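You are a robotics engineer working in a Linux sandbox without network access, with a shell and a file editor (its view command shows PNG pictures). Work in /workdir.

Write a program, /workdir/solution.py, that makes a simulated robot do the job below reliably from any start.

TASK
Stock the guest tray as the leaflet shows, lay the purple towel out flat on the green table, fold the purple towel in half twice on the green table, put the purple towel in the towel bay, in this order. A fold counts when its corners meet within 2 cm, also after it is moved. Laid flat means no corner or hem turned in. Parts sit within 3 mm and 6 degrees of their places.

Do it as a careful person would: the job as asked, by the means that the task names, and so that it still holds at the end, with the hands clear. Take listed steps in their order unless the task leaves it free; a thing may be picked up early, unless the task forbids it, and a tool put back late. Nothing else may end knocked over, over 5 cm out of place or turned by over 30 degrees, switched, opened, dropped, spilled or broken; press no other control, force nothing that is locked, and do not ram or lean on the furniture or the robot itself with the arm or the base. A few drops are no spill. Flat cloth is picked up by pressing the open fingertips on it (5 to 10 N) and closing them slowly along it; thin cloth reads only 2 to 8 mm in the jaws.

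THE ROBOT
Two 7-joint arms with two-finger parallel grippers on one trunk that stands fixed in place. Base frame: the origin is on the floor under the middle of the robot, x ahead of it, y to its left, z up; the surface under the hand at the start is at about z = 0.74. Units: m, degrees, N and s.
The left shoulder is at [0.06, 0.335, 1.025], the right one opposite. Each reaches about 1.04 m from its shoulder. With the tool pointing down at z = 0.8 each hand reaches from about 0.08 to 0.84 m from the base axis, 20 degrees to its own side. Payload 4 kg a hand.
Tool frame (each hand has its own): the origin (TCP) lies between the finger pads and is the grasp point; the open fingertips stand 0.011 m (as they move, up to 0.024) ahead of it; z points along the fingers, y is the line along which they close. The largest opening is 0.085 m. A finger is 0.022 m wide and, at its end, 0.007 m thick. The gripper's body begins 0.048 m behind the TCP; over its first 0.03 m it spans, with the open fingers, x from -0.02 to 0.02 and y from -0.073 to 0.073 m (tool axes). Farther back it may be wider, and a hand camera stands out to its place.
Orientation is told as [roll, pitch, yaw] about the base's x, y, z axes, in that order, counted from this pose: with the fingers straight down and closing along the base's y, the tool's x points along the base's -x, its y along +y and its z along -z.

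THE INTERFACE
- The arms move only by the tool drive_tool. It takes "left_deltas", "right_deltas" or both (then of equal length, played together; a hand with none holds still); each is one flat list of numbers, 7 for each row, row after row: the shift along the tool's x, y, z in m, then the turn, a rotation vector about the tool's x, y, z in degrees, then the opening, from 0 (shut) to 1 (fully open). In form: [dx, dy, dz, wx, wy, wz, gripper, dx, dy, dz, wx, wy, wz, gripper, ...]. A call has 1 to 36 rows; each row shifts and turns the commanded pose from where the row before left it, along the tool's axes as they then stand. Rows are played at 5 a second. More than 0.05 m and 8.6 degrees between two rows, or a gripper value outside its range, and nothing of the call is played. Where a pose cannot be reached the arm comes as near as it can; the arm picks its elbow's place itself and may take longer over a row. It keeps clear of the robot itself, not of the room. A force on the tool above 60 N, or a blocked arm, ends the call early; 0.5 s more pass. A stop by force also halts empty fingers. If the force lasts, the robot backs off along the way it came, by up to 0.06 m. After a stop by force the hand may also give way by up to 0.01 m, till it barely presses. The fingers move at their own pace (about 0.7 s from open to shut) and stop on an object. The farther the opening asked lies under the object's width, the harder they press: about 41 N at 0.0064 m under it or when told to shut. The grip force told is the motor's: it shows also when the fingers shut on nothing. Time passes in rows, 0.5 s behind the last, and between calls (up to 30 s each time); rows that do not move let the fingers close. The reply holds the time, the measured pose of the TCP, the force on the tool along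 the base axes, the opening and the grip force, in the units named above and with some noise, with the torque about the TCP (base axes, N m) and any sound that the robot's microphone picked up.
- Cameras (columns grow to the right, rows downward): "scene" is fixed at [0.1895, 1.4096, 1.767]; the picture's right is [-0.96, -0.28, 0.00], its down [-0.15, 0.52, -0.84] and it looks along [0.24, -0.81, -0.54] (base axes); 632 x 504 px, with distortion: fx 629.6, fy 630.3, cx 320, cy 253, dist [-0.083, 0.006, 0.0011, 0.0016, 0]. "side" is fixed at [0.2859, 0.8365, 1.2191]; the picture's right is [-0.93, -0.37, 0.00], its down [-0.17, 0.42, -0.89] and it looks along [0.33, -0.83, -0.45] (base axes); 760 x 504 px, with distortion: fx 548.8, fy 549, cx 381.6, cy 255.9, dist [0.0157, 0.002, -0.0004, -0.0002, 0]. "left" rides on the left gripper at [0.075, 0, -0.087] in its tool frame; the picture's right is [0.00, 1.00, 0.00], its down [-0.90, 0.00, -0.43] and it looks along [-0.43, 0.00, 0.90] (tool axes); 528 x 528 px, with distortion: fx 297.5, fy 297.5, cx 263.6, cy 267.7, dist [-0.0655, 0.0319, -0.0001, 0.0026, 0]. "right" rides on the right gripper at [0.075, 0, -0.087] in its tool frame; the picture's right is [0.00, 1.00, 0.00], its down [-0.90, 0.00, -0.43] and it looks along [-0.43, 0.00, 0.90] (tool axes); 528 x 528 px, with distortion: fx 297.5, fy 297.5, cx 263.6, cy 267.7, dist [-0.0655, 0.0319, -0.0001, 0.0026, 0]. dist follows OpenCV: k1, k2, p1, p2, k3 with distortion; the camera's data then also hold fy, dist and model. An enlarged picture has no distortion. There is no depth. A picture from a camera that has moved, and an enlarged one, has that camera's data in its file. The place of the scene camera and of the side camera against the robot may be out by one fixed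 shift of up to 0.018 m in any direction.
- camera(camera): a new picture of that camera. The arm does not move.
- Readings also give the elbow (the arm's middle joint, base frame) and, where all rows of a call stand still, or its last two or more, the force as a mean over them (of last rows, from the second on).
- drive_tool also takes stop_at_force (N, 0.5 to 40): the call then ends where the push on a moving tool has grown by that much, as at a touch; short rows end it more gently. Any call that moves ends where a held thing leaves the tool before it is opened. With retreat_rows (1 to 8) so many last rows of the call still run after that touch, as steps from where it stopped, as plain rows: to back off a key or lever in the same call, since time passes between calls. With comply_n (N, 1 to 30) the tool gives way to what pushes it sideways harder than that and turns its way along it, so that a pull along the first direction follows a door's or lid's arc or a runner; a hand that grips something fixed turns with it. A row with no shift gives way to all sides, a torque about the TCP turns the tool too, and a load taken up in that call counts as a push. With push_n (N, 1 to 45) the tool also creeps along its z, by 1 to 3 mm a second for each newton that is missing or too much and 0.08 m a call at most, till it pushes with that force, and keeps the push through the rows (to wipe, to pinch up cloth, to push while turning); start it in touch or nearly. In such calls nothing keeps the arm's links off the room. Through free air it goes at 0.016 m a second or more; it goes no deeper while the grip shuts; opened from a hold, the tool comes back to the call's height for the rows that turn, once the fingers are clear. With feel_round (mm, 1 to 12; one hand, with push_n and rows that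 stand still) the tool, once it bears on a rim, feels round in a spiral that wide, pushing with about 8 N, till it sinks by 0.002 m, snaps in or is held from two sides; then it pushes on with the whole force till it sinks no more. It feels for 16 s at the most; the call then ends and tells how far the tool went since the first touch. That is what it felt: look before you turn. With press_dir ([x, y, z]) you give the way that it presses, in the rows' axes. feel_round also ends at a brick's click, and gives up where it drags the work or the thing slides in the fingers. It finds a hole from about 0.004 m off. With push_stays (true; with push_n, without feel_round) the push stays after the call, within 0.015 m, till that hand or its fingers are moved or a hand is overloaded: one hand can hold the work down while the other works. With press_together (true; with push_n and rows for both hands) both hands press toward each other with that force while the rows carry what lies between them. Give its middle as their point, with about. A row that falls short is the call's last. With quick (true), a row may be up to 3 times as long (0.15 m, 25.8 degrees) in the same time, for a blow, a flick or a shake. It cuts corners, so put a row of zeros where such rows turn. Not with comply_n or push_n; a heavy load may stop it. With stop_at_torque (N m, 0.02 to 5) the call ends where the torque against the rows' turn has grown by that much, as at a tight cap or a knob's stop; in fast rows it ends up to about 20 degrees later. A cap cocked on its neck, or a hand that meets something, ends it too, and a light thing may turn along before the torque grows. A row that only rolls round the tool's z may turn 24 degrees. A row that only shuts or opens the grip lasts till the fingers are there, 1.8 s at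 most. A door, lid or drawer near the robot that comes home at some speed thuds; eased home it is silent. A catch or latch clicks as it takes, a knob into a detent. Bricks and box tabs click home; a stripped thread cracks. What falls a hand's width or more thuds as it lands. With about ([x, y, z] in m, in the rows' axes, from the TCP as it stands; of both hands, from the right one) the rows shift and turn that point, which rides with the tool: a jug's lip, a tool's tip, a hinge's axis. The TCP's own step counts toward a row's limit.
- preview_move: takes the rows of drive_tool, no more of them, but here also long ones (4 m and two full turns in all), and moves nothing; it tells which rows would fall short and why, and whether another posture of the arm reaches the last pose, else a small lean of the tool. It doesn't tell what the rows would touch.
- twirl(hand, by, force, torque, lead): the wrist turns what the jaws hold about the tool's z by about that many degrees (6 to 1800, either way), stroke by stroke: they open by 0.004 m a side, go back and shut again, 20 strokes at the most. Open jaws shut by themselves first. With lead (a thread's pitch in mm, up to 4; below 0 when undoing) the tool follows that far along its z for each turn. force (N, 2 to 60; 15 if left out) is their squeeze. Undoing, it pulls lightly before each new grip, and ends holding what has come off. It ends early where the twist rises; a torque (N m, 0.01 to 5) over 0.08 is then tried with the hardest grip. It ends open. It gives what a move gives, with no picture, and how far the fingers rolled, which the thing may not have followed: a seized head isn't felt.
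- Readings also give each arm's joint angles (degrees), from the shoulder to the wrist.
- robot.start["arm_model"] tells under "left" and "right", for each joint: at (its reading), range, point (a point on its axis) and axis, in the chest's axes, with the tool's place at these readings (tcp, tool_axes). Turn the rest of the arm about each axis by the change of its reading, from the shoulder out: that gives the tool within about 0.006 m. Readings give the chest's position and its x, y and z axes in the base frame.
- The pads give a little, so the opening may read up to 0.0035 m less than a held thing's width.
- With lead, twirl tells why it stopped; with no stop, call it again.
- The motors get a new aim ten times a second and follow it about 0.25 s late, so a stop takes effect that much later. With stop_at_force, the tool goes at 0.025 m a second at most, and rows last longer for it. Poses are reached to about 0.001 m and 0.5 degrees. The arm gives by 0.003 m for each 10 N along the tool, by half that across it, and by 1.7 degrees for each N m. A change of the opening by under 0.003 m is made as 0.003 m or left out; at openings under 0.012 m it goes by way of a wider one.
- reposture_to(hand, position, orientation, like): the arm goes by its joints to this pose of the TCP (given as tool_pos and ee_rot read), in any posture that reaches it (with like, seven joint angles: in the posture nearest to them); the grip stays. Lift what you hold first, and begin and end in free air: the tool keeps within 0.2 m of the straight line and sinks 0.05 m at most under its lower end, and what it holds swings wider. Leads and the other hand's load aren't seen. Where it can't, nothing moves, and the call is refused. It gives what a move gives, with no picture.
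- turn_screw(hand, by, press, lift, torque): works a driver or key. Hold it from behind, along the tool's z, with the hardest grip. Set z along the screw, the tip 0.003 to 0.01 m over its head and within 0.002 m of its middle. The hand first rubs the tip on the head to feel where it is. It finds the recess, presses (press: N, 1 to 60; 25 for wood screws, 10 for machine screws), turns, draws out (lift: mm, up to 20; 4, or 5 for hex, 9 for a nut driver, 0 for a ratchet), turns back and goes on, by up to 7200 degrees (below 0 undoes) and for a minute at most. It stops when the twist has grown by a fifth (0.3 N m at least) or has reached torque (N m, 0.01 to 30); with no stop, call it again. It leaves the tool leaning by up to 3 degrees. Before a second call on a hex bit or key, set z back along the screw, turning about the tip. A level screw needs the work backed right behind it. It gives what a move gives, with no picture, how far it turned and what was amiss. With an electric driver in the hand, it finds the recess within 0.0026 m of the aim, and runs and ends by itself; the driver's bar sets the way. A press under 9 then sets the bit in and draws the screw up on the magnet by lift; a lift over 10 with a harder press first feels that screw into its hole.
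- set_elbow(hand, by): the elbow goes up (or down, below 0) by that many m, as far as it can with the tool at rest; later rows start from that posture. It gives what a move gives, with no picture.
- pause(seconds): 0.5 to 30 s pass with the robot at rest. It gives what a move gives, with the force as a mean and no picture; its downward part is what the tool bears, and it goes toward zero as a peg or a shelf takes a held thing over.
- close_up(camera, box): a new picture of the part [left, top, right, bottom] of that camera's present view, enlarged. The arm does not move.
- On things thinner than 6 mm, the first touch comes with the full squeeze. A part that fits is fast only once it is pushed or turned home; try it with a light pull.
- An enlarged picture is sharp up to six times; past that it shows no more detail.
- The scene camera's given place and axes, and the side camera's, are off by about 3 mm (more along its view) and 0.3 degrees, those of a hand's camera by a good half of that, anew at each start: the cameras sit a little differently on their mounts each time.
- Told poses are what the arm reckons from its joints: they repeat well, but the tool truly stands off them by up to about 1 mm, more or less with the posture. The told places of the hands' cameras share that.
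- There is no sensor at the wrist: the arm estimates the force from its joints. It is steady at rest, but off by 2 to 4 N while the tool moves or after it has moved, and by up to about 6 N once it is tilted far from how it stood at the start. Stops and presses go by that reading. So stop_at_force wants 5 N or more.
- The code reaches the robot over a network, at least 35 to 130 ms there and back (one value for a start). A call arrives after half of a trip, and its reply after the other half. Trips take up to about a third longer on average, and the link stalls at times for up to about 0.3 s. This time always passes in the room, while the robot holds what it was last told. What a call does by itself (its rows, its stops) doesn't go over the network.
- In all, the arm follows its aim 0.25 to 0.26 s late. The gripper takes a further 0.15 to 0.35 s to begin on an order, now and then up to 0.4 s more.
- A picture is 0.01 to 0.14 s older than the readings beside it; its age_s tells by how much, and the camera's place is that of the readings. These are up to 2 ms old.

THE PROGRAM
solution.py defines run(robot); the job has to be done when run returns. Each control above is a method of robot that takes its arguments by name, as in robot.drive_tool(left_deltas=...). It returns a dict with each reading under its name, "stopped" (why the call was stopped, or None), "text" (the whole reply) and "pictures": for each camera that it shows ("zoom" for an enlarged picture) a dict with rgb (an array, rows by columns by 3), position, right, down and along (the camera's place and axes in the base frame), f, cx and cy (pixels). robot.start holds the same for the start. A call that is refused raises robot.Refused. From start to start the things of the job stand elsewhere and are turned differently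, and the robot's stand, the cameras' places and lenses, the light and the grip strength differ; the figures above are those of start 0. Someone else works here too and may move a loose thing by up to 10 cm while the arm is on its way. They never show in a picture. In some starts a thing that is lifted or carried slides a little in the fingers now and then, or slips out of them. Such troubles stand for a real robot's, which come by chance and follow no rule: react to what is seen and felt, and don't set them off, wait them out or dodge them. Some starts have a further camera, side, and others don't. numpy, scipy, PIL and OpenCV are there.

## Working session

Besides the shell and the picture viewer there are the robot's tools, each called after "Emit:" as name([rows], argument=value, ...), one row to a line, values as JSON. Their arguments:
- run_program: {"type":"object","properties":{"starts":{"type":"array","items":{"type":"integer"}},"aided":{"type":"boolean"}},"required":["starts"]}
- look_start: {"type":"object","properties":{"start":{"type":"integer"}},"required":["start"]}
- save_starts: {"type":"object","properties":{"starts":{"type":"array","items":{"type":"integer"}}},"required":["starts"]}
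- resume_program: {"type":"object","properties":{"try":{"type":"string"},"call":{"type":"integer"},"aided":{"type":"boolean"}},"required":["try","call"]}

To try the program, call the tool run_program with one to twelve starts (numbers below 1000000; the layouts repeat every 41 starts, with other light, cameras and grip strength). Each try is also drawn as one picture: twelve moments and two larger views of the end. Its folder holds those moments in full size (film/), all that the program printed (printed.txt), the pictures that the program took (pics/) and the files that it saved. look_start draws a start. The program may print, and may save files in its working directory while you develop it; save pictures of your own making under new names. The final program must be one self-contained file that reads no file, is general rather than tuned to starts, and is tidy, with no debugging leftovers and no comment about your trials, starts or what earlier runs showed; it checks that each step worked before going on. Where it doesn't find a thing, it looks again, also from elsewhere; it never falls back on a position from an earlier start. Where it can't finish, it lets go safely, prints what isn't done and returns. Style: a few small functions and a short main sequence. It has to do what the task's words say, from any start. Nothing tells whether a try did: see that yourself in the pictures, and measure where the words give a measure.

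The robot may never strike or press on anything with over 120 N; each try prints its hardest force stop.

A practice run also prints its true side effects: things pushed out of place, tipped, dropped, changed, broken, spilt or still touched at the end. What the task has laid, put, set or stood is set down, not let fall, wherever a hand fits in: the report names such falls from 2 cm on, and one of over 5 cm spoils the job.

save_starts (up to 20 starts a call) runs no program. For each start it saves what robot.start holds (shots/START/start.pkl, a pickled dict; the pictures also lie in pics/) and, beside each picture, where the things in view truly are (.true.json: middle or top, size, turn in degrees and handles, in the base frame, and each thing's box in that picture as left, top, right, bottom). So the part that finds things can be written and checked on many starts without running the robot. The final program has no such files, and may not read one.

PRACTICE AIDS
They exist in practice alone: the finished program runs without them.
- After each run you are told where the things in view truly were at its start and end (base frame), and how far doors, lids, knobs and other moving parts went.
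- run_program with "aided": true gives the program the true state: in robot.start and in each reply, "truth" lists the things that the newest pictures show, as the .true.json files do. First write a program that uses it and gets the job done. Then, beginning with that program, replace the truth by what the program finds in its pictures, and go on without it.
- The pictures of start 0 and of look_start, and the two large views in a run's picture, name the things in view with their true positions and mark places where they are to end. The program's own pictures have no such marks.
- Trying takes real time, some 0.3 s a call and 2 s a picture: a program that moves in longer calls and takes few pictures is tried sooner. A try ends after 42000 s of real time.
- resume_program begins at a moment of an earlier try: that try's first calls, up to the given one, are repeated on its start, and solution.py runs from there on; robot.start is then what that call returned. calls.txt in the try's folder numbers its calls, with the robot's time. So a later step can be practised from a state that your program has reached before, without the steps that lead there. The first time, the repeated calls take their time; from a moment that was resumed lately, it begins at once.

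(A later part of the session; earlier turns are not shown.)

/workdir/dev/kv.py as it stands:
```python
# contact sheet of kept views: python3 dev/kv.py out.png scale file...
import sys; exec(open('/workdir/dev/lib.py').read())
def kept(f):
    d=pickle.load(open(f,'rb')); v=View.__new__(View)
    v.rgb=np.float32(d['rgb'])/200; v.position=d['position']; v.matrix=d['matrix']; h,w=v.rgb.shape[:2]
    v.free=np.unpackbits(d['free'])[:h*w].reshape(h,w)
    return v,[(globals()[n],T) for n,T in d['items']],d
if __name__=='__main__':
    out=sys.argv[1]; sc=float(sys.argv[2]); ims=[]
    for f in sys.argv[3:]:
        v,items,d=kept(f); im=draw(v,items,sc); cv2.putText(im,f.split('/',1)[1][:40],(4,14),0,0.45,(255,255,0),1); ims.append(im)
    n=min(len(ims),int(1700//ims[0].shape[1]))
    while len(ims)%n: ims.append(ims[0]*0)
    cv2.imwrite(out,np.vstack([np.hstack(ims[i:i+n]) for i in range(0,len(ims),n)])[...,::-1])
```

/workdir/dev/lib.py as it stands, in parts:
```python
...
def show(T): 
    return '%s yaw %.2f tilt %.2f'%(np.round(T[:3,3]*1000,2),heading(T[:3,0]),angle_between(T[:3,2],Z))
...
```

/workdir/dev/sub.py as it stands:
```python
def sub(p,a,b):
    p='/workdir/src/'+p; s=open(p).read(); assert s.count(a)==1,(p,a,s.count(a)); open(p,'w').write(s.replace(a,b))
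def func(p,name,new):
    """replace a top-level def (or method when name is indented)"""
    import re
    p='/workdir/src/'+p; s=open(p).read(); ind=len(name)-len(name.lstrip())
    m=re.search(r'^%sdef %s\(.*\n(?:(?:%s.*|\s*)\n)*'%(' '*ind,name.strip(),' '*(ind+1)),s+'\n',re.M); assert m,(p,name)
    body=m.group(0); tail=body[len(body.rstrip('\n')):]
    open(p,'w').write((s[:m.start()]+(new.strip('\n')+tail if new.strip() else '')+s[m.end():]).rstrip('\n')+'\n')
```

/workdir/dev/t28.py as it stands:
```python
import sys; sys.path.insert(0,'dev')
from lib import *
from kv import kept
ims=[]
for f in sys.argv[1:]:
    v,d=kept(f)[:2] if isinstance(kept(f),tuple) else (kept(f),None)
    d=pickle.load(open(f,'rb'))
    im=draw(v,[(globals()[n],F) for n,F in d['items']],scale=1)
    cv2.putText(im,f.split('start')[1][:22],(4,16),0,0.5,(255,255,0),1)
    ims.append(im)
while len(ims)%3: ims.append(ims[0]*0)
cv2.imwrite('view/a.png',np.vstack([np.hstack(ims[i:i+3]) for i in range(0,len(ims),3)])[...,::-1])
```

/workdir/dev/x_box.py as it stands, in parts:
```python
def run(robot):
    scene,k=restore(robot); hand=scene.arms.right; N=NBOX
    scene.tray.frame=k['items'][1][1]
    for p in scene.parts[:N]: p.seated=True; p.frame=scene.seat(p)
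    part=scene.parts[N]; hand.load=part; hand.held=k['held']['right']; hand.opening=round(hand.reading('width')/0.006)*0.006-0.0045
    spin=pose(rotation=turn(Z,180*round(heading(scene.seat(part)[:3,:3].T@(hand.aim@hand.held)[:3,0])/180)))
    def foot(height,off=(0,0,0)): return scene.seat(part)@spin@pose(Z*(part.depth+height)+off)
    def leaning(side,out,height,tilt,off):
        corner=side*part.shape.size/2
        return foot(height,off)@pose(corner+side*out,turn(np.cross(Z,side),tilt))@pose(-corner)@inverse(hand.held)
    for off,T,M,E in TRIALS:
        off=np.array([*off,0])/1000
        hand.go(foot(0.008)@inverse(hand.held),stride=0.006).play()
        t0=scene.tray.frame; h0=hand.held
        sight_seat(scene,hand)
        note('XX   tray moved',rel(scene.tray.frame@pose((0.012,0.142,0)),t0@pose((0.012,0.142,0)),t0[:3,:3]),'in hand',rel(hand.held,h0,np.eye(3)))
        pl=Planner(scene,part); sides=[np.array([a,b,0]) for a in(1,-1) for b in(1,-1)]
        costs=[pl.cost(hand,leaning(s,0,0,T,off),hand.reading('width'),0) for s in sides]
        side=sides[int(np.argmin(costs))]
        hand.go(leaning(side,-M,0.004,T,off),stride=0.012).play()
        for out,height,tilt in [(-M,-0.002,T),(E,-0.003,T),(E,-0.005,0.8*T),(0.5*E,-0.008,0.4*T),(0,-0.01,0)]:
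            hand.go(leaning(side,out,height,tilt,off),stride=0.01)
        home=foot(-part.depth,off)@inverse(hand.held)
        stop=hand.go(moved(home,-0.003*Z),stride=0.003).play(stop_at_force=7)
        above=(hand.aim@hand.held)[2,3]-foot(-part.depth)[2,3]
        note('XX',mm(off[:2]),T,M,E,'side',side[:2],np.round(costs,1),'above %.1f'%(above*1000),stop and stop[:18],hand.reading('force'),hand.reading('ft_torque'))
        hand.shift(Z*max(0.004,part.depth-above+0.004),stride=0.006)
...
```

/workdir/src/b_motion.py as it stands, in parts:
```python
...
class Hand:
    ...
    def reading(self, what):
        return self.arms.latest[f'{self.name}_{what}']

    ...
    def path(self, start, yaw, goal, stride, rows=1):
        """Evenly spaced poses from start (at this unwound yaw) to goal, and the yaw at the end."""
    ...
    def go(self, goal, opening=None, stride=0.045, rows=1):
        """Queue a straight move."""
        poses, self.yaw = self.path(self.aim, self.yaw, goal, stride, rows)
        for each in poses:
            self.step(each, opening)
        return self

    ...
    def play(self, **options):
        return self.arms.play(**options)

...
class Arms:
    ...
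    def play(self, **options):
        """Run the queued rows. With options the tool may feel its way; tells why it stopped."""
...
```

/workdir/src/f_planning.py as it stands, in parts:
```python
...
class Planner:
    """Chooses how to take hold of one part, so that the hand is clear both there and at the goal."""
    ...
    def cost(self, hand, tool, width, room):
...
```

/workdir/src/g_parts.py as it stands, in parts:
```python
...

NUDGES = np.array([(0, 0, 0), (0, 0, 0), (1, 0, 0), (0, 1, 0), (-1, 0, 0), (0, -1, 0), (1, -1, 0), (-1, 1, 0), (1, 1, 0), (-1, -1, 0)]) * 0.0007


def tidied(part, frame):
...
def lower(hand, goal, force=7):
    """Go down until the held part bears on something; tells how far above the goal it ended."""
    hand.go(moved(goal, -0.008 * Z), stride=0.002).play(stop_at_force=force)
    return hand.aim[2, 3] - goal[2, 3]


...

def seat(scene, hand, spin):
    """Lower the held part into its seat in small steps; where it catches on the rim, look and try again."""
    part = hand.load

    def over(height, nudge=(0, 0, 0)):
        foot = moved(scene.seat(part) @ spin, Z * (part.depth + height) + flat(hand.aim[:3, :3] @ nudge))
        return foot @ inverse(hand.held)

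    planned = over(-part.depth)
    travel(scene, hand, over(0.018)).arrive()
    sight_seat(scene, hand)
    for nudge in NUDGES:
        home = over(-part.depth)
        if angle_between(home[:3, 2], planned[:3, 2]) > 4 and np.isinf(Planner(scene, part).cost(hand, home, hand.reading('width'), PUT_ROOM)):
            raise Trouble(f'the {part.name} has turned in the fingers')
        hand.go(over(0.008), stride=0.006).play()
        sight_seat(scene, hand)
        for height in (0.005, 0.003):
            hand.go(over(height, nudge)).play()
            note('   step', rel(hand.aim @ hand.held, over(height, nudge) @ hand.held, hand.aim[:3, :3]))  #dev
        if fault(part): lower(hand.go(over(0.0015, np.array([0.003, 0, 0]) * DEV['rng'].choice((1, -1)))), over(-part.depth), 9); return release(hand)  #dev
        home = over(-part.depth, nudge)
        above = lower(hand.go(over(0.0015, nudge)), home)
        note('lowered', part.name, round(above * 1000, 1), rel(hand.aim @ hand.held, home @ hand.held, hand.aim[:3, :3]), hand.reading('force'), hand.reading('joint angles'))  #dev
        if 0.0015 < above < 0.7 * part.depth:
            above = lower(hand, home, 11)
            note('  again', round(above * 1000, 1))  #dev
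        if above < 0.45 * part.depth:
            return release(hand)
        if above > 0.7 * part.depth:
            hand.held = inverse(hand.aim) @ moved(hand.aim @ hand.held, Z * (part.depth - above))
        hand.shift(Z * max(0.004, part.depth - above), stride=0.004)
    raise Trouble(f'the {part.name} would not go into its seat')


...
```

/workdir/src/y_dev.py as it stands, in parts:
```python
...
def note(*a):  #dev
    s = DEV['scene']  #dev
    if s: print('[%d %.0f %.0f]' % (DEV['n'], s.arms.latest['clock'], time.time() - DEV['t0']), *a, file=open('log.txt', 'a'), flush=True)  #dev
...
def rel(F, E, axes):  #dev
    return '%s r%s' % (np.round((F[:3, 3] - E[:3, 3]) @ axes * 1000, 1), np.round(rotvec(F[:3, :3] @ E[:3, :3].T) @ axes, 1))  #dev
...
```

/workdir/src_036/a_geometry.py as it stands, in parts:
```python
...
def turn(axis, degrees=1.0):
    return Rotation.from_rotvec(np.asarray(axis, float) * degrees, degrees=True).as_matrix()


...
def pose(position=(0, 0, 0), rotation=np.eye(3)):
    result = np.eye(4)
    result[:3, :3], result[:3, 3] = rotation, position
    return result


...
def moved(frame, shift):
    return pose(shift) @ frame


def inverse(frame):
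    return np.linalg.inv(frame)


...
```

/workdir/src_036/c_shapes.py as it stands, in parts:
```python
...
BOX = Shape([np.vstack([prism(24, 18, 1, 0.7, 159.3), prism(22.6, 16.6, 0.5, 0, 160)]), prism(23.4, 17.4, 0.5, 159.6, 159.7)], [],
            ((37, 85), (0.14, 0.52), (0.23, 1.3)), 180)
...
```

```bash
cd /workdir; grep XX runs/038_start30/log.txt | cut -c1-200; cat runs/038_start30/printed.txt
```

```text
[2 197 494] XX   tray moved [-0.2 -0.3  0. ] r[ 0.  0. -0.] in hand [ 0.1  0.5 -0. ] r[-0.1 -0.   0. ]
[4 203 518] XX [0, 0] 10 0.0022 0.0023 side [1 1] [ 0.  0.  0. inf] above 0.4 None [-2.7, 0.5, 3.7] [-0.09, 0.07, -0.05]
[6 204 527] XX   tray moved [-0.1  0.3  0. ] r[ 0.  0. -0.] in hand [-1.1 -0.6  0.3] r[ 0.1 -0.3 -0. ]
[8 210 550] XX [0, 0] 10 0.0022 0.0023 side [1 1] [ 0.  0.  0. inf] above 0.2 None [-1.9, 0.0, 3.1] [-0.07, 0.2, -0.12]
[10 212 558] XX   tray moved [0.  0.4 0. ] r[0.  0.  0.1] in hand [ 0.  -0.1  0. ] r[ 0.1 -0.  -0. ]
[12 217 587] XX [2, 0] 10 0.0022 0.0023 side [1 1] [ 0.  0.  0. inf] above 0.3 None [-3.5, 0.5, 3.8] [-0.28, -0.1, -0.29]
[14 219 599] XX   tray moved [-1.2 -0.5  0. ] r[0.  0.  0.1] in hand [ 0.4 -0.2 -0.1] r[ 0.1  0.1 -0. ]
[16 224 622] XX [-2, 0] 10 0.0022 0.0023 side [1 1] [ 0.  0.  0. inf] above 0.5 None [-1.5, 0.8, 3.2] [-0.14, 0.11, -0.06]
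[18 226 630] XX   tray moved [-0.1 -0.   0. ] r[0. 0. 0.] in hand [ 0.1  0.6 -0. ] r[-0.1  0.1  0. ]
[20 232 652] XX [0, 2] 10 0.0022 0.0023 side [1 1] [ 0.  0.  0. inf] above 0.4 stopped in row 12  [-2.0, -0.1, 1.2] [-0.13, -0.07, -0.11]
[22 234 659] XX   tray moved [0.4 0.2 0. ] r[ 0.  0. -0.] in hand [-0.7  0.2  0.1] r[-0.2 -0.3  0. ]
[24 239 679] XX [0, -2] 10 0.0022 0.0023 side [1 1] [ 0.  0.  0. inf] above 2.1 stopped in row 12  [-1.7, 2.0, 0.8] [-0.22, -0.06, -0.04]
[26 241 685] XX   tray moved [-0.3 -0.2  0. ] r[0. 0. 0.] in hand [ 2.8 -0.4 -0.8] r[-0.2  0.   0. ]
[28 246 704] XX [2, 2] 10 0.0022 0.0023 side [1 1] [ 0.  0.  0. inf] above 2.1 None [-2.7, -0.8, 5.3] [-0.11, -0.03, -0.11]
[30 248 712] XX   tray moved [-0.6  0.1  0. ] r[0.  0.  0.1] in hand [-0.8 -0.1  0.2] r[ 0.  -0.2 -0. ]
[32 251 722] XX [-2, -2] 10 0.0022 0.0023 side [1 1] [ 0.  0.  0. inf] above 21.8 stopped in row 4 ( [-1.0, 0.4, -0.7] [-0.13, -0.08, 0.0]
[34 253 729] XX   tray moved [ 0.3 -0.2  0. ] r[ 0.  0. -0.] in hand [-0.7  0.7  0.1] r[-0.3 -0.3  0. ]
[36 256 740] XX [2, -2] 10 0.0022 0.0023 side [1 1] [ 0.  0.  0. inf] above 22.8 stopped in row 5 ( [-1.3, -0.2, -0.5] [-0.08, 0.01, -0.12]
[38 258 748] XX   tray moved [-0.1  0.1  0. ] r[0.  0.  0.1] in hand [-0.2 -0.5  0.2] r[ 0.2 -0.1 -0. ]
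[40 262 764] XX [-2, 2] 10 0.0022 0.0023 side [1 1] [ 0.  0.  0. inf] above 22.0 stopped in row 5 ( [-2.4, 1.2, -0.2] [-0.22, -0.17, -0.22]
[42 264 773] XX   tray moved [-0.1 -0.4  0. ] r[ 0.  0. -0.] in hand [-1.9  0.2  0.4] r[-0.  -0.7 -0. ]
[44 269 802] XX [3, 0] 10 0.0022 0.0023 side [1 1] [ 0.  0.  0. inf] above 2.1 stopped in row 12  [-1.3, 0.0, 0.7] [-0.19, -0.05, -0.07]
[46 271 814] XX   tray moved [-1.1  0.1  0. ] r[0.  0.  0.3] in hand [ 0.5 -0.6 -0. ] r[ 0.2  0.1 -0. ]
[48 276 846] XX [-3, 0] 10 0.0022 0.0023 side [1 1] [ 0.  0.  0. inf] above 1.7 stopped in row 12  [-1.7, 0.4, 0.4] [-0.12, -0.02, -0.14]
[50 278 855] XX   tray moved [-0.4  0.4  0. ] r[ 0.  0. -0.] in hand [0.1 1.  0.1] r[ 0.2  0.2 -0. ]
[52 284 885] XX [0, 3] 10 0.0022 0.0023 side [1 1] [ 0.  0.  0. inf] above 1.7 stopped in row 12  [-1.2, 0.4, 1.0] [-0.07, 0.18, -0.14]
[54 286 895] XX   tray moved [ 0.3 -0.2  0. ] r[ 0.  0. -0.] in hand [-3.  -0.5  2.7] r[-0.1 -0.4 -0. ]
[56 291 917] XX [0, -3] 10 0.0022 0.0023 side [1 1] [ 0.  0.  0. inf] above -0.2 None [-2.7, 0.0, 3.8] [0.05, -0.01, -0.12]
[58 293 925] XX   tray moved [0.1 0.  0. ] r[0. 0. 0.] in hand [-0.5 -0.2  0.1] r[ 0.1 -0.1 -0. ]
[60 298 944] XX [0, 0] 10 0.0022 0.0023 side [1 1] [ 0.  0.  0. inf] above -0.1 None [-2.2, 0.1, 5.3] [-0.15, 0.17, -0.17]
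```

```bash
cd /workdir && python3 - <<'E'
s=open('dev/x_box.py').read()
s=s.replace("[(-M,-0.002,T),(E,-0.003,T),(E,-0.005,0.8*T),(0.5*E,-0.008,0.4*T),(0,-0.01,0)]","[(-M,-0.002,T),(E,-0.0025,T),(E,-0.005,0.9*T),(0.6*E,-0.008,0.5*T),(0,-0.011,0)]")
s=s[:s.index('TRIALS=')]+"TRIALS=[(o,12,0.0025,0.0035) for o in [(0,0),(-2,-2),(2,-2),(-2,2),(2,2),(-2,-2),(2,-2),(-2,2),(2,2),(-3,-3),(3,3),(3,-3),(-3,3),(0,0)]]\n"
open('dev/x_box.py','w').write(s)
E
python3 dev/mkexp.py runs/037_start30/s011.pkl runs/037_start30/v099_toothbrushbox_seat.pkl dev/x_box.py && python3 -c "import solution"
```

```text
(no output)
```

Emit:
resume_program(try="037_start30", call=99, aided=true)

```text
start 30: the program ran to its end; ended at 299 s after 56 calls; force stops 0; side effects: guest brush1 is still touched; picture: runs/039_start30/film.png
truly, at the start (base frame, m): guest tray middle [0.641, -0.502, 0.753], turned -55.0 degrees; green rinsing cup middle [0.6, 0.342, 0.784], turned -94.0 degrees; green cup lid middle [0.51, 0.348, 0.761], turned -94.0 degrees; shampoo bottle middle [0.427, 0.355, 0.79], turned -4.0 degrees; body wash bottle middle [0.449, 0.44, 0.755], turned -3.0 degrees; white soap dish middle [0.417, 0.264, 0.756], turned 71.0 degrees; yellow soap bar middle [0.523, 0.247, 0.759], turned -94.0 degrees; toothbrush box middle [0.686, 0.356, 0.827], turned -94.0 degrees; toothbrush box middle [0.682, 0.296, 0.827], turned -94.0 degrees; purple towel middle [0.569, -0.049, 0.754], its own corners [[0.7, 0.069, 0.743], [0.455, 0.125, 0.744], [0.45, -0.167, 0.743], [0.646, -0.225, 0.758]], 62% lying open; green table top [0.77, -0.05, 0.74], turned -90.0 degrees; towel bay top [0.584, -0.542, 0.745], turned -55.0 degrees; grey parts board middle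 [0.561, 0.289, 0.753], turned -94.0 degrees
truly, at the end (base frame, m): guest tray middle [0.638, -0.5, 0.753], turned -54.0 degrees; green rinsing cup middle [0.711, -0.37, 0.791], turned -110.0 degrees; green cup lid middle [0.711, -0.371, 0.836], turned -105.0 degrees; shampoo bottle middle [0.427, 0.355, 0.79], turned -4.0 degrees; body wash bottle middle [0.449, 0.44, 0.755], turned -2.0 degrees; white soap dish middle [0.417, 0.264, 0.756], turned 71.0 degrees; yellow soap bar middle [0.523, 0.247, 0.759], turned -94.0 degrees; toothbrush box middle [0.686, 0.356, 0.827], turned -94.0 degrees; toothbrush box middle [0.76, -0.427, 0.825], turned -54.0 degrees; purple towel middle [0.569, -0.049, 0.754], its own corners [[0.7, 0.069, 0.743], [0.455, 0.125, 0.744], [0.45, -0.167, 0.743], [0.646, -0.225, 0.758]], 62% lying open; green table top [0.77, -0.05, 0.74], turned -90.0 degrees; towel bay top [0.581, -0.541, 0.745], turned -54.0 degrees; grey parts board middle [0.561, 0.289, 0.753], turned -94.0 degrees; nougat box middle [0.56, -0.287, 0.559], turned -90.0 degrees; leaflet middle [0.949, -0.057, 0.873], turned -104.0 degrees; white parts board middle [0.575, -0.24, 0.538], turned -90.0 degrees
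```

```bash
cd /workdir; grep XX runs/039_start30/log.txt | cut -c1-200; cat runs/039_start30/printed.txt
```

```text
[2 197 13] XX   tray moved [-0.3 -0.   0. ] r[ 0.  0. -0.] in hand [-0.3  0.2  0. ] r[-0.2 -0.   0. ]
[4 203 45] XX [0, 0] 12 0.0025 0.0035 side [1 1] [ 0.  0.  0. inf] above 0.4 None [-4.0, -0.8, 4.0] [0.01, -0.14, -0.05]
[6 205 55] XX   tray moved [-0.2  0.   0. ] r[0. 0. 0.] in hand [-0.5 -0.1  0.2] r[ 0.  -0.2 -0. ]
[8 211 88] XX [-2, -2] 12 0.0025 0.0035 side [1 1] [ 0.  0.  0. inf] above 0.4 stopped in row 13  [-2.0, 0.8, 1.0] [-0.08, -0.16, -0.19]
[10 213 96] XX   tray moved [-0.1 -0.1  0. ] r[ 0.  0. -0.] in hand [ 0.3  0.1 -0.1] r[-0.1  0.1  0. ]
[12 219 130] XX [2, -2] 12 0.0025 0.0035 side [1 1] [ 0.  0.  0. inf] above 0.4 None [-2.0, 0.7, 4.4] [-0.24, 0.12, -0.11]
[14 221 143] XX   tray moved [-0.2  0.2  0. ] r[0.  0.  0.1] in hand [ 2.2 -0.1 -0.6] r[-0.2  0.   0. ]
[16 227 169] XX [-2, 2] 12 0.0025 0.0035 side [1 1] [ 0.  0.  0. inf] above 2.2 stopped in row 13  [-1.6, 0.3, 0.4] [-0.08, -0.17, -0.11]
[18 228 176] XX   tray moved [-0.   0.1  0. ] r[ 0.   0.  -0.1] in hand [-2.5  0.9  2.6] r[-0.1 -0.1  0. ]
[20 234 203] XX [2, 2] 12 0.0025 0.0035 side [1 1] [ 0.  0.  0. inf] above 0.2 None [-3.9, -0.4, 5.4] [0.02, -0.04, -0.17]
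[22 236 211] XX   tray moved [-0.8 -0.4  0. ] r[0.  0.  0.2] in hand [-1.1 -0.7  0.2] r[ 0.2 -0.6 -0.1]
[24 242 237] XX [-2, -2] 12 0.0025 0.0035 side [1 1] [ 0.  0.  0. inf] above 0.3 None [-3.2, 0.7, 3.2] [-0.27, 0.08, 0.0]
[26 244 246] XX   tray moved [-0.  -0.2  0. ] r[0. 0. 0.] in hand [ 0.5  0.2 -0.2] r[-0.   0.1  0. ]
[28 250 271] XX [2, -2] 12 0.0025 0.0035 side [1 1] [ 0.  0.  0. inf] above 0.4 stopped in row 13  [-3.7, -0.9, 1.0] [-0.02, -0.35, -0.17]
[30 252 279] XX   tray moved [-0.4 -0.2  0. ] r[0.  0.  0.1] in hand [-0.1 -0.7 -0. ] r[ 0.2  0.  -0. ]
[32 255 295] XX [-2, 2] 12 0.0025 0.0035 side [1 1] [ 0.  0.  0. inf] above 24.8 stopped in row 4 ( [-1.9, 1.2, 0.6] [-0.3, -0.1, -0.08]
[34 258 307] XX   tray moved [-0.1  0.6  0. ] r[ 0.  0. -0.] in hand [-0.  -0.3 -0. ] r[ 0.1  0.  -0. ]
[36 264 350] XX [2, 2] 12 0.0025 0.0035 side [1 1] [ 0.  0.  0. inf] above 0.5 None [-2.7, 0.0, 5.7] [-0.12, 0.16, -0.09]
[38 265 364] XX   tray moved [-2.1 -1.2  0. ] r[0.  0.  0.5] in hand [-0.1  0.1  0. ] r[-0.  -0.1  0. ]
[40 271 406] XX [-3, -3] 12 0.0025 0.0035 side [1 1] [ 0.  0.  0. inf] above 0.7 None [-4.0, 2.1, 3.1] [0.08, 0.08, -0.2]
[42 273 417] XX   tray moved [-0.3  0.1  0. ] r[ 0.  0. -0.] in hand [-0.2  1.2  0. ] r[-0.3  0.   0.1]
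[44 277 435] XX [3, 3] 12 0.0025 0.0035 side [1 1] [ 0.  0.  0. inf] above 24.7 stopped in row 4 ( [-1.9, 1.6, 0.6] [-0.24, -0.05, -0.29]
[46 279 448] XX   tray moved [-0.3  0.1  0. ] r[0. 0. 0.] in hand [ 0.3 -1.1 -0.1] r[ 0.3 -0.  -0.1]
[48 285 480] XX [3, -3] 12 0.0025 0.0035 side [1 1] [ 0.  0.  0. inf] above 0.4 None [-2.3, -0.9, 4.0] [-0.17, -0.1, -0.13]
[50 287 493] XX   tray moved [-1.8 -0.2  0. ] r[0.  0.  0.4] in hand [-0.4 -0.8  0.1] r[ 0.3  0.1 -0.1]
[52 290 511] XX [-3, 3] 12 0.0025 0.0035 side [1 1] [ 0.  0.  0. inf] above 24.9 stopped in row 5 ( [-2.1, -0.6, -0.1] [0.01, -0.12, -0.15]
[54 293 525] XX   tray moved [-0.   0.1  0. ] r[0. 0. 0.] in hand [ 0.7 -0.1 -0.1] r[ 0.1  0.3 -0. ]
[56 299 559] XX [0, 0] 12 0.0025 0.0035 side [1 1] [ 0.  0.  0. inf] above 0.3 None [-3.6, 1.0, 5.0] [-0.26, 0.05, -0.17]
```

```bash
cd /workdir && cp -r src src_037 && python3 - <<'E'
import sys; sys.path.insert(0,'dev')
from sub import *
f='src/g_parts.py'
sub(f,'''(1, 1, 0), (-1, -1, 0)]) * 0.0007
''','''(1, 1, 0), (-1, -1, 0)]) * 0.0007
CORNER_FIRST = [(-3, 4, 12), (-3, -2, 12), (3, -2.5, 12), (3, -5, 11), (2, -8, 6), (0, -11, 0)]  # outward, up (mm), lean
''')
sub(f,'''    return hand.aim[2, 3] - goal[2, 3]
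''','''    return ((hand.aim - goal) @ hand.held)[2, 3]
''')
sub(f,'''def seat(scene, hand, spin):''','''def corner_first(scene, hand, home, attempt):
    """Lean a box over its slot, and queue the rest: a corner dips in, slides into the slot's corner, and the box is righted."""
    part, planner = hand.load, Planner(scene, hand.load)
    ways = []
    for side in (X + Y, X - Y, Y - X, -X - Y):
        corner, mouth = side * part.shape.size / 2, home @ hand.held @ pose(Z * part.depth)
        way = [mouth @ pose(corner + (side * out + Z * up) / 1000, turn(np.cross(Z, side), lean)) @ pose(-corner) @ inverse(hand.held)
               for out, up, lean in CORNER_FIRST]
        ways.append((planner.cost(hand, way[2], hand.reading('width'), 0), way))
    ways = [way for cost, way in sorted(ways, key=by_score) if np.isfinite(cost)] or [[moved(home, Z * (part.depth + 0.003))]]
    note('   corners', len(ways), len(ways[0]))  #dev
    first, *rest = ways[attempt % len(ways)]
    hand.go(first, stride=0.012).play()
    for tool in rest:
        hand.go(tool, stride=0.01)


def seat(scene, hand, spin):''')
sub(f,'''    for nudge in NUDGES:
''','''    for attempt, nudge in enumerate(NUDGES):
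''')
sub(f,'''        for height in (0.005, 0.003):
            hand.go(over(height, nudge)).play()
            note('   step', rel(hand.aim @ hand.held, over(height, nudge) @ hand.held, hand.aim[:3, :3]))  #dev
''','''        home = over(-part.depth, nudge)
        if part.shape is BOX:
            corner_first(scene, hand, home, attempt)
        else:
            for height in (0.005, 0.003):
                hand.go(over(height, nudge)).play()
            hand.go(over(0.0015, nudge))
''')
sub(f,'''        home = over(-part.depth, nudge)
        above = lower(hand.go(over(0.0015, nudge)), home)
''','''        above = lower(hand, home)
''')
sub(f,"if above > 0.7 * part.depth:","if above > 0.7 * part.depth and part.shape is not BOX:")
E
grep -n "lower(" src/*.py | cut -c1-150; grep -n -E "Trouble|TRUTH|\] (seat|relay|set down|tray 0\.[0-6]|update)" runs/037_start34/log.txt | cut -c1-200 | sed -n 1,200p | awk 'NR>12' | head -70
```

```text
src/g_parts.py:128:def lower(hand, goal, force=7):
src/g_parts.py:151:    above = lower(hand, tool)
src/g_parts.py:211:        if fault(part): lower(hand.go(over(0.0015, np.array([0.003, 0, 0]) * DEV['rng'].choice((1, -1)))), over(-part.depth), 9); r
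src/g_parts.py:213:        above = lower(hand.go(over(0.0015, nudge)), home)
src/g_parts.py:216:            above = lower(hand, home, 11)
18:[22 42 125] set down -0.0 [1.2, 1.3, -0.7]
19:[23 44 129] seat cup 0.48 grip [ 0.   0.  70.4] yaw -75.0 tilt 180.0
34:[42 76 212] update lid 1.01 [528.7 412.7 747. ] yaw -6.1 tilt 4.2
35:[42 76 212] relay lid left 0.19 [ 476. -176.  740.] yaw 0.0 tilt 0.0 grip [ 0.   0.  39.1] yaw -120.0 tilt 180.0
41:[52 103 280] set down -0.3 [1.0, 1.1, 0.2]
42:[53 104 283] seat lid 0.75 grip [ 0.   0.  39.1] yaw -75.0 tilt 180.0
57:[72 136 380] update toothbrush box 1.1 [716.5 422.5 746.1] yaw 84.5 tilt 4.3
58:[72 136 380] relay toothbrush box left 0.25 [ 476. -176.  740.] yaw 90.0 tilt 0.0 grip [  0.    0.  149.4] yaw 180.0 tilt 180.0
64:[83 166 453] set down -0.0 [1.1, 0.0, -1.1]
65:[84 167 456] seat toothbrush box 2.09 grip [  6.  -0. 149.] yaw -0.0 tilt 165.0
133:[142 242 691] Trouble: Trouble('the toothbrush box would not go into its seat')
137:[147 254 724] set down -0.6 [-0.8, -0.3, 1.1]
138:[160 266 758] update tray 0.88 [ 711.7 -472.3  739.6] yaw -21.2 tilt 0.2
139:[160 266 759] update board 0.75 [577.5 354.4 738.8] yaw 85.5 tilt 0.3
140:[160 266 759] update toothbrush box 1.06 [ 474.2 -177.2  739.5] yaw 166.4 tilt 0.5
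141:[160 266 759] update toothbrush box 1.03 [700.  360.5 745.8] yaw 86.3 tilt 0.1
142:[160 266 759] update soap dish 1.07 [413.2 332.2 744.1] yaw 161.2 tilt 8.2
143:[160 266 760] update soap 1.17 [445.4 428.4 745.8] yaw 78.1 tilt 4.1
144:[160 266 760] update shampoo 0.85 [399.3 248.8 741.3] yaw -2.4 tilt 0.6
145:[160 266 760] update body wash 0.97 [618.5 291.4 746.6] yaw 0.9 tilt 0.3
146:[161 266 766] seat toothbrush box 1.94 grip [  6.  -0. 149.] yaw -0.0 tilt 165.0
161:[180 298 863] relay toothbrush box left 0.11 [ 424. -216.  740.] yaw 90.0 tilt 0.0 grip [  0.    0.  149.4] yaw 180.0 tilt 180.0
167:[191 322 928] set down 0.1 [0.3, -0.3, -2.2]
168:[192 323 932] seat toothbrush box 2.59 grip [ -6.   0. 149.] yaw -0.0 tilt 165.0
174:[200 344 987] tray 0.4 [ 701.3 -463.4  740. ] yaw -20.8 tilt 0.0 moved [-99, 84]
175:[200 344 987] Trouble: Trouble('the tray is no longer where it was')
178:[204 356 1025] set down -7.9 [0.6, 1.9, 1.4]
179:[205 357 1028] TRUTH moved toothbrush box [0.412, -0.212, 0.752] 178.0 90
180:[217 372 1065] update tray 0.87 [ 701.7 -460.8  739.5] yaw -16.5 tilt 0.0
181:[217 372 1065] update board 0.77 [577.4 354.7 738.9] yaw 85.5 tilt 0.5
182:[217 372 1075] update toothbrush box 0.54 [948.7 -11.5 767.3] yaw -133.1 tilt 97.5
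183:[217 372 1076] update soap dish 1.06 [413.5 333.4 744.1] yaw 161.0 tilt 10.8
184:[217 372 1076] update soap 1.14 [444.8 428.6 746.6] yaw 78.2 tilt 3.9
185:[217 372 1076] update shampoo 0.77 [399.1 249.  742.1] yaw -4.7 tilt 0.3
186:[217 372 1077] update body wash 1.02 [618.1 291.7 747.3] yaw 1.7 tilt 0.1
187:[218 372 1100] Trouble: Trouble('neither hand can get at the toothbrush box')
188:[227 393 1124] update tray 0.88 [ 701.9 -461.7  739. ] yaw -16.5 tilt 0.1
189:[227 393 1124] update board 0.78 [578.5 354.3 738.2] yaw 85.5 tilt 0.5
190:[227 393 1124] update soap dish 1.08 [413.5 331.1 744. ] yaw 161.5 tilt 7.7
191:[227 393 1124] update soap 1.17 [446.1 428.2 745.9] yaw 77.9 tilt 0.6
192:[227 393 1125] update shampoo 0.91 [400.3 251.7 740.5] yaw -3.6 tilt 1.8
193:[227 393 1125] update body wash 1.0 [619.7 290.9 747.2] yaw 2.4 tilt 0.6
194:[228 393 1130] Trouble: Trouble('neither hand can get at the toothbrush box')
195:[237 403 1159] update tray 0.88 [ 701.6 -461.3  739.3] yaw -16.5 tilt 0.2
196:[237 403 1160] update board 0.77 [577.9 354.3 739.2] yaw 85.5 tilt 0.5
197:[237 403 1160] update soap dish 1.07 [413.5 332.  744.6] yaw 161.3 tilt 8.0
198:[237 403 1160] update soap 1.17 [445.2 428.9 745.8] yaw 78.4 tilt 4.2
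199:[237 403 1160] update shampoo 0.85 [399.4 249.  741.7] yaw -6.3 tilt 0.4
200:[237 403 1161] update body wash 0.97 [618.5 291.1 747.3] yaw 0.3 tilt 0.1
201:[238 403 1169] Trouble: Trouble('neither hand can get at the toothbrush box')
202:[247 413 1200] update tray 0.89 [ 701.6 -460.9  739.9] yaw -16.5 tilt 0.2
203:[247 413 1200] update board 0.77 [577.6 354.3 739. ] yaw 85.5 tilt 0.6
204:[247 413 1200] update soap dish 1.07 [413.1 332.2 744.2] yaw 161.2 tilt 8.2
205:[247 413 1200] update soap 1.17 [445.4 428.8 746. ] yaw 78.0 tilt 1.9
206:[247 413 1201] update shampoo 0.86 [395.3 250.7 741.1] yaw -6.5 tilt 3.1
207:[247 413 1201] update body wash 0.96 [618.3 291.2 746.9] yaw 2.1 tilt 0.3
208:[248 413 1206] Trouble: Trouble('neither hand can get at the toothbrush box')
209:[257 423 1227] update tray 0.89 [ 701.9 -460.6  739.1] yaw -16.5 tilt 0.1
210:[257 423 1227] update board 0.78 [577.3 354.5 739.2] yaw 85.5 tilt 0.7
211:[257 423 1228] update soap dish 1.05 [413.  332.2 745. ] yaw 161.3 tilt 8.6
212:[257 423 1228] update soap 1.12 [444.6 428.  747.2] yaw 78.4 tilt 3.9
213:[257 423 1228] update shampoo 0.75 [400.  254.5 742.5] yaw -6.0 tilt 4.2
214:[257 423 1228] update body wash 1.02 [617.9 291.5 747.5] yaw 2.8 tilt 0.1
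215:[258 423 1234] Trouble: Trouble('neither hand can get at the toothbrush box')Traceback (most recent call last):
  File "<stdin>", line 4, in <module>
  File "/workdir/dev/sub.py", line 2, in sub
    p='/workdir/src/'+p; s=open(p).read(); assert s.count(a)==1,(p,a,s.count(a)); open(p,'w').write(s.replace(a,b))
                           ~~~~^^^
FileNotFoundError: [Errno 2] No such file or directory: '/workdir/src/src/g_parts.py'
```

```bash
cd /workdir && python3 - <<'E'
import sys; sys.path.insert(0,'dev')
from sub import *
f='g_parts.py'
sub(f,'''(1, 1, 0), (-1, -1, 0)]) * 0.0007
''','''(1, 1, 0), (-1, -1, 0)]) * 0.0007
CORNER_FIRST = [(-3, 4, 12), (-3, -2, 12), (3, -2.5, 12), (3, -5, 11), (2, -8, 6), (0, -11, 0)]  # outward, up (mm), lean
''')
sub(f,'''    return hand.aim[2, 3] - goal[2, 3]
''','''    return ((hand.aim - goal) @ hand.held)[2, 3]
''')
sub(f,'''def seat(scene, hand, spin):''','''def corner_first(scene, hand, home, attempt):
    """Lean a box over its slot, and queue the rest: a corner dips in, slides into the slot's corner, and the box is righted."""
    part, planner = hand.load, Planner(scene, hand.load)
    ways = []
    for side in (X + Y, X - Y, Y - X, -X - Y):
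        corner, mouth = side * part.shape.size / 2, home @ hand.held @ pose(Z * part.depth)
        way = [mouth @ pose(corner + (side * out + Z * up) / 1000, turn(np.cross(Z, side), lean)) @ pose(-corner) @ inverse(hand.held)
               for out, up, lean in CORNER_FIRST]
        ways.append((planner.cost(hand, way[2], hand.reading('width'), 0), way))
    ways = [way for cost, way in sorted(ways, key=by_score) if np.isfinite(cost)] or [[moved(home, Z * (part.depth + 0.003))]]
    note('   corners', len(ways), len(ways[0]))  #dev
    first, *rest = ways[attempt % len(ways)]
    hand.go(first, stride=0.012).play()
    for tool in rest:
        hand.go(tool, stride=0.01)


def seat(scene, hand, spin):''')
sub(f,'''    for nudge in NUDGES:
''','''    for attempt, nudge in enumerate(NUDGES):
''')
sub(f,'''        for height in (0.005, 0.003):
            hand.go(over(height, nudge)).play()
            note('   step', rel(hand.aim @ hand.held, over(height, nudge) @ hand.held, hand.aim[:3, :3]))  #dev
''','''        home = over(-part.depth, nudge)
        if part.shape is BOX:
            corner_first(scene, hand, home, attempt)
        else:
            for height in (0.005, 0.003):
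                hand.go(over(height, nudge)).play()
            hand.go(over(0.0015, nudge))
''')
sub(f,'''        home = over(-part.depth, nudge)
        above = lower(hand.go(over(0.0015, nudge)), home)
''','''        above = lower(hand, home)
''')
sub(f,"if above > 0.7 * part.depth:","if above > 0.7 * part.depth and part.shape is not BOX:")
E
sed -n 146,182p runs/037_start34/log.txt | cut -c1-230; ls runs/037_start34 | grep -E "v(19|20)"; cat dev/t33.py
```

```text
[161 266 766] seat toothbrush box 1.94 grip [  6.  -0. 149.] yaw -0.0 tilt 165.0
[164 273 775] close toothbrush box [np.float64(0.94)] [ 475.8 -175.9  739.7] yaw 164.7 tilt 0.3
[164 273 775]   level 0.94 [ 476.2 -176.   740. ] yaw 164.5 tilt 0.0 TRUE err [ 0.2 -0.  -0. ] yaw -15.0 tilt 0 z 0.82
[167 279 790] grip toothbrush box 0.018 0.0175 18.9 [-0.1  0.6  0.1] r[-0.4 -0.   0.1] [7.0, 25.1, -27.7, 113.2, 36.4, 39.1, 105.5]
[169 286 814] in hand toothbrush box 0.89 [-0.7 -0.7  0.3] r[ 0.3  0.2 -0.1] | slid 0.87 [-0.3 -0.7  0.8] r[ 0.3  0.7 -0.1]
[169 286 814]    exp TRUE err [-0.4  1.  -0.5] yaw -22.0 tilt 1 z 0.865 fit [ 0.5  0.3 -0.6] y slid [ 1.   0.2 -1.1] y
[169 286 814] tray 0.93 [ 711.7 -472.2  739.6] yaw -21.1 tilt 0.2 moved [-1, 1]
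[171 287 821] in hand toothbrush box 0.88 [ 0.7 -0.5 -0.1] r[ 0.2  0.1 -0. ] | slid 0.88 [-0.4 -0.5  1.1] r[ 0.2  0.3 -0.1]
[171 287 821]    exp TRUE err [ 1.2 -0.1 -0.4] yaw -22.0 tilt 0 z 0.854 fit [ 0.5 -0.2 -0.4] y slid [ 2.1 -0.7 -1.4] y
[171 287 821] tray 0.93 [ 711.4 -471.9  739.4] yaw -21.1 tilt 0.1 moved [-1, 2]
[172 288 825]    step [ 1.  -0.4  0.2] r[0.2 0.2 0. ]
[173 289 828]    step [ 0.2 -0.6 -0.5] r[ 0.   0.1 -0.5]
[174 294 848] lowered toothbrush box -0.2 [-0.3  0.6  0.3] r[-0.2 -0.1  0.2] [-0.5, 2.2, 1.6] [-8.7, 54.0, -25.3, 55.3, 30.1, 61.5, 142.6]
[179 298 862] check seated/free 0.88 0.88
[179 298 862] check toothbrush box 0.88 [4, 2, -2] 0.3 TRUE err [-0.2 -0.5 -0.2] yaw -21.0 tilt 0 z 0.825
[180 298 863] relay toothbrush box left 0.11 [ 424. -216.  740.] yaw 90.0 tilt 0.0 grip [  0.    0.  149.4] yaw 180.0 tilt 180.0
[183 303 876] close toothbrush box [np.float64(0.88)] [701.1 358.  748.4] yaw 85.8 tilt 0.4
[183 303 876]   level 0.88 [701.1 359.9 747. ] yaw 85.8 tilt 0.0 TRUE err [ 0.1 -1.1  0. ] yaw -95.0 tilt 0 z 0.827
[186 309 888] grip toothbrush box 0.018 0.0175 18.7 [ 0.2  0.5 -0.6] r[-0.3 -0.3  0. ] [9.1, 54.9, 32.0, 50.7, -25.7, 80.2, 109.6]
[189 318 916] in hand toothbrush box 0.82 [-0.7 -0.4 -0. ] r[0.1 0.2 0. ] | slid 0.83 [-0.8 -0.5  2.2] r[0.2 0.9 0. ]
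[189 318 916]    exp TRUE err [-0.1 -1.3 -0.1] yaw -90.0 tilt 0 z 0.845 fit [ 0.1 -0.4 -0.1] y slid [ 0.1  0.7 -2.3] y
[191 322 928] set down 0.1 [0.3, -0.3, -2.2]
[192 323 932] seat toothbrush box 2.59 grip [ -6.   0. 149.] yaw -0.0 tilt 165.0
[195 330 946] close toothbrush box [np.float64(0.9)] [ 424.7 -213.4  742.6] yaw 89.8 tilt 0.1
[195 330 946]   level 0.89 [ 425.1 -213.7  740. ] yaw 90.3 tilt 0.0 TRUE err [0.1 1.2 0. ] yaw -90.0 tilt 0 z 0.82
[198 336 957] grip toothbrush box 0.018 0.0175 17.9 [ 0.  -0.4 -0.9] r[ 0.2 -0.  -0.2] [-16.6, 24.1, -27.9, 114.7, -5.8, 41.9, 85.8]
[200 344 987] in hand toothbrush box 0.2 [ 1.8 -2.5  0.5] r[-0.  0.  0.] | slid 0.31 [-36.2  -0.   -1.1] r[  0.2 -15.    0.1]
[200 344 987]    exp TRUE err [  4.5  -2.  -42.6] yaw 158.0 tilt 61 z 0.907 fit [  7.1  -0.3 -42.5 slid [ -9.1   2.9 -53.7
[200 344 987] tray 0.4 [ 701.3 -463.4  740. ] yaw -20.8 tilt 0.0 moved [-99, 84]
[200 344 987] Trouble: Trouble('the tray is no longer where it was')
[202 352 1014] in hand toothbrush box 0.19 [-0.4 -2.5 -0.1] r[0.1 0.  0. ] | slid 0.29 [-42.   -3.  -14.8] r[  0.2 -14.9   0.1]
[202 352 1014]    exp TRUE err [  5.1  -0.6 -43.2] yaw 165.0 tilt 61 z 0.886 fit [  5.3   1.9 -43.2 slid [-17.3   8.1 -42.4
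[204 356 1025] set down -7.9 [0.6, 1.9, 1.4]
[205 357 1028] TRUTH moved toothbrush box [0.412, -0.212, 0.752] 178.0 90
[217 372 1065] update tray 0.87 [ 701.7 -460.8  739.5] yaw -16.5 tilt 0.0
[217 372 1065] update board 0.77 [577.4 354.7 738.9] yaw 85.5 tilt 0.5
[217 372 1075] update toothbrush box 0.54 [948.7 -11.5 767.3] yaw -133.1 tilt 97.5
v195_toothbrushbox_close.pkl
v200_toothbrushbox_seat.pkl
v202_toothbrushbox_relay.pkl
# offline re-survey of all tours in some runs
import sys; sys.path.insert(0,'dev')
from lib import *
import os
for f in sys.argv[1:]:
    d=os.path.dirname(f); n=int(os.path.basename(f)[1:4]); sc=loadscene(f); old={p:p.frame for p in sc.parts}
    D=pickle.load(open(f,'rb')); T=[t for _,ts in D['all'] for t in ts or [] if 'centre' in t]
    pics=sorted(p for p in glob.glob(d+'/pics/*.json') if 'true' not in p and ('left' in p or 'right' in p))
    calls=[l for l in open(d+'/calls.txt')]
    cams=[i for i,l in enumerate(calls) if 'camera' in l]
    k=sum(1 for i in cams if int(calls[i].split()[0].rstrip(':.'))<=n)
    names=[os.path.basename(p)[:-5] for p in pics if not os.path.basename(p).startswith('000')][k-6:k]
    views=[run_view(d,sc,x) for x in names]
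    todo=[p for p in sc.parts if not p.seated]
    for p in todo: p.lost=True; p.frame=None
    out=[]; t0=time.time()
    for p in todo:
        t=time.time(); s,F=best_of(sc.sightings(p,views)); p.lost=s<LIKELY; p.frame=F
        m=place(F,p.shape.middle); ts=[t for t in T if 'size' in t and abs(t['size'][0]-p.shape.size[0])<0.0016 and abs(t['size'][2]-p.shape.size[2])<0.002]
        tt=min(ts,key=lambda t:distance(m,t['centre'])); e=distance(m,tt['centre'])*1000
        out.append('%s %.2f %.0fmm t%.0f/%.0f %.0fs%s'%(p.name[:5],s,e,tilt_of(F),tt['tilt'],time.time()-t,' !!!' if e>9 or abs(tilt_of(F)-tt['tilt'])>25 else ''))
    print(f[5:],' | '.join(out),flush=True)
```

```bash
cd /workdir && sed -n 196,206p runs/037_start34/calls.txt; ls runs/037_start34/film; python3 - <<'E'
import sys; sys.path.insert(0,'dev')
from lib import *
from kv import kept
np.set_printoptions(precision=3,suppress=True)
for f in ['v195_toothbrushbox_close','v200_toothbrushbox_seat']:
    v,items,d=kept(f'runs/037_start34/{f}.pkl'); print(f,[show(t) for t in d['tools'].values()])
    for t in d['truth']:
        if 'centre' in t: print('   ',t['name'],t['centre'],t.get('yaw'),t.get('tilt'))
E
python3 dev/t28.py runs/037_start34/v195_toothbrushbox_close.pkl runs/037_start34/v200_toothbrushbox_seat.pkl runs/037_start34/v202_toothbrushbox_relay.pkl
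```

```text
196 331.4 s drive_tool
197 334.3 s drive_tool
198 335.7 s drive_tool
199 343.7 s drive_tool
200 343.8 s camera
201 351.9 s drive_tool
202 352.1 s camera
203 353.6 s drive_tool
204 356.1 s drive_tool
205 357.3 s drive_tool
206 358.7 s drive_tool
00_0s.png
01_28s.png
02_48s.png
03_72s.png
04_99s.png
05_128s.png
06_152s.png
07_192s.png
08_226s.png
09_286s.png
10_344s.png
11_429s.png
v195_toothbrushbox_close ['[ 452.3  379.8 1099.5] yaw -143.50 tilt 179.68', '[ 423.9 -238.4  951.6] yaw 90.10 tilt 165.00']
    guest tray [0.712, -0.473, 0.753] -21.0 0
    green rinsing cup [0.702, -0.325, 0.791] -102.0 0
    green cup lid [0.703, -0.325, 0.836] -95.0 0
    shampoo bottle [0.401, 0.25, 0.783] 98.0 0
    body wash bottle [0.62, 0.292, 0.79] -95.0 0
    white soap dish [0.414, 0.333, 0.754] -19.0 7
    yellow soap bar [0.447, 0.429, 0.759] 78.0 0
    toothbrush box [0.774, -0.343, 0.825] -21.0 0
    toothbrush box [0.425, -0.215, 0.82] -90.0 0
    purple towel [0.55, 0.011, 0.754] None None
    grey parts board [0.58, 0.356, 0.753] -95.0 0
    dried plum tin [0.463, -0.19, 0.561] -90.0 0
    white parts board [0.575, -0.19, 0.538] -90.0 0
v200_toothbrushbox_seat ['[ 451.8  380.  1099.6] yaw -143.50 tilt 179.68', '[ 823.5 -362.3  934.3] yaw -21.00 tilt 164.70']
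    guest tray [0.702, -0.461, 0.753] -16.0 0
    green rinsing cup [0.68, -0.314, 0.791] -97.0 0
    green cup lid [0.68, -0.314, 0.836] -90.0 0
    shampoo bottle [0.401, 0.25, 0.783] 98.0 0
    body wash bottle [0.62, 0.292, 0.79] -95.0 0
    white soap dish [0.414, 0.333, 0.754] -19.0 7
    yellow soap bar [0.447, 0.429, 0.759] 78.0 0
    toothbrush box [0.749, -0.324, 0.826] -16.0 5
    toothbrush box [0.825, -0.363, 0.907] 158.0 61
    purple towel [0.55, 0.011, 0.754] None None
    grey parts board [0.58, 0.356, 0.753] -95.0 0
    leaflet [0.936, 0.019, 0.873] -79.0 0
```

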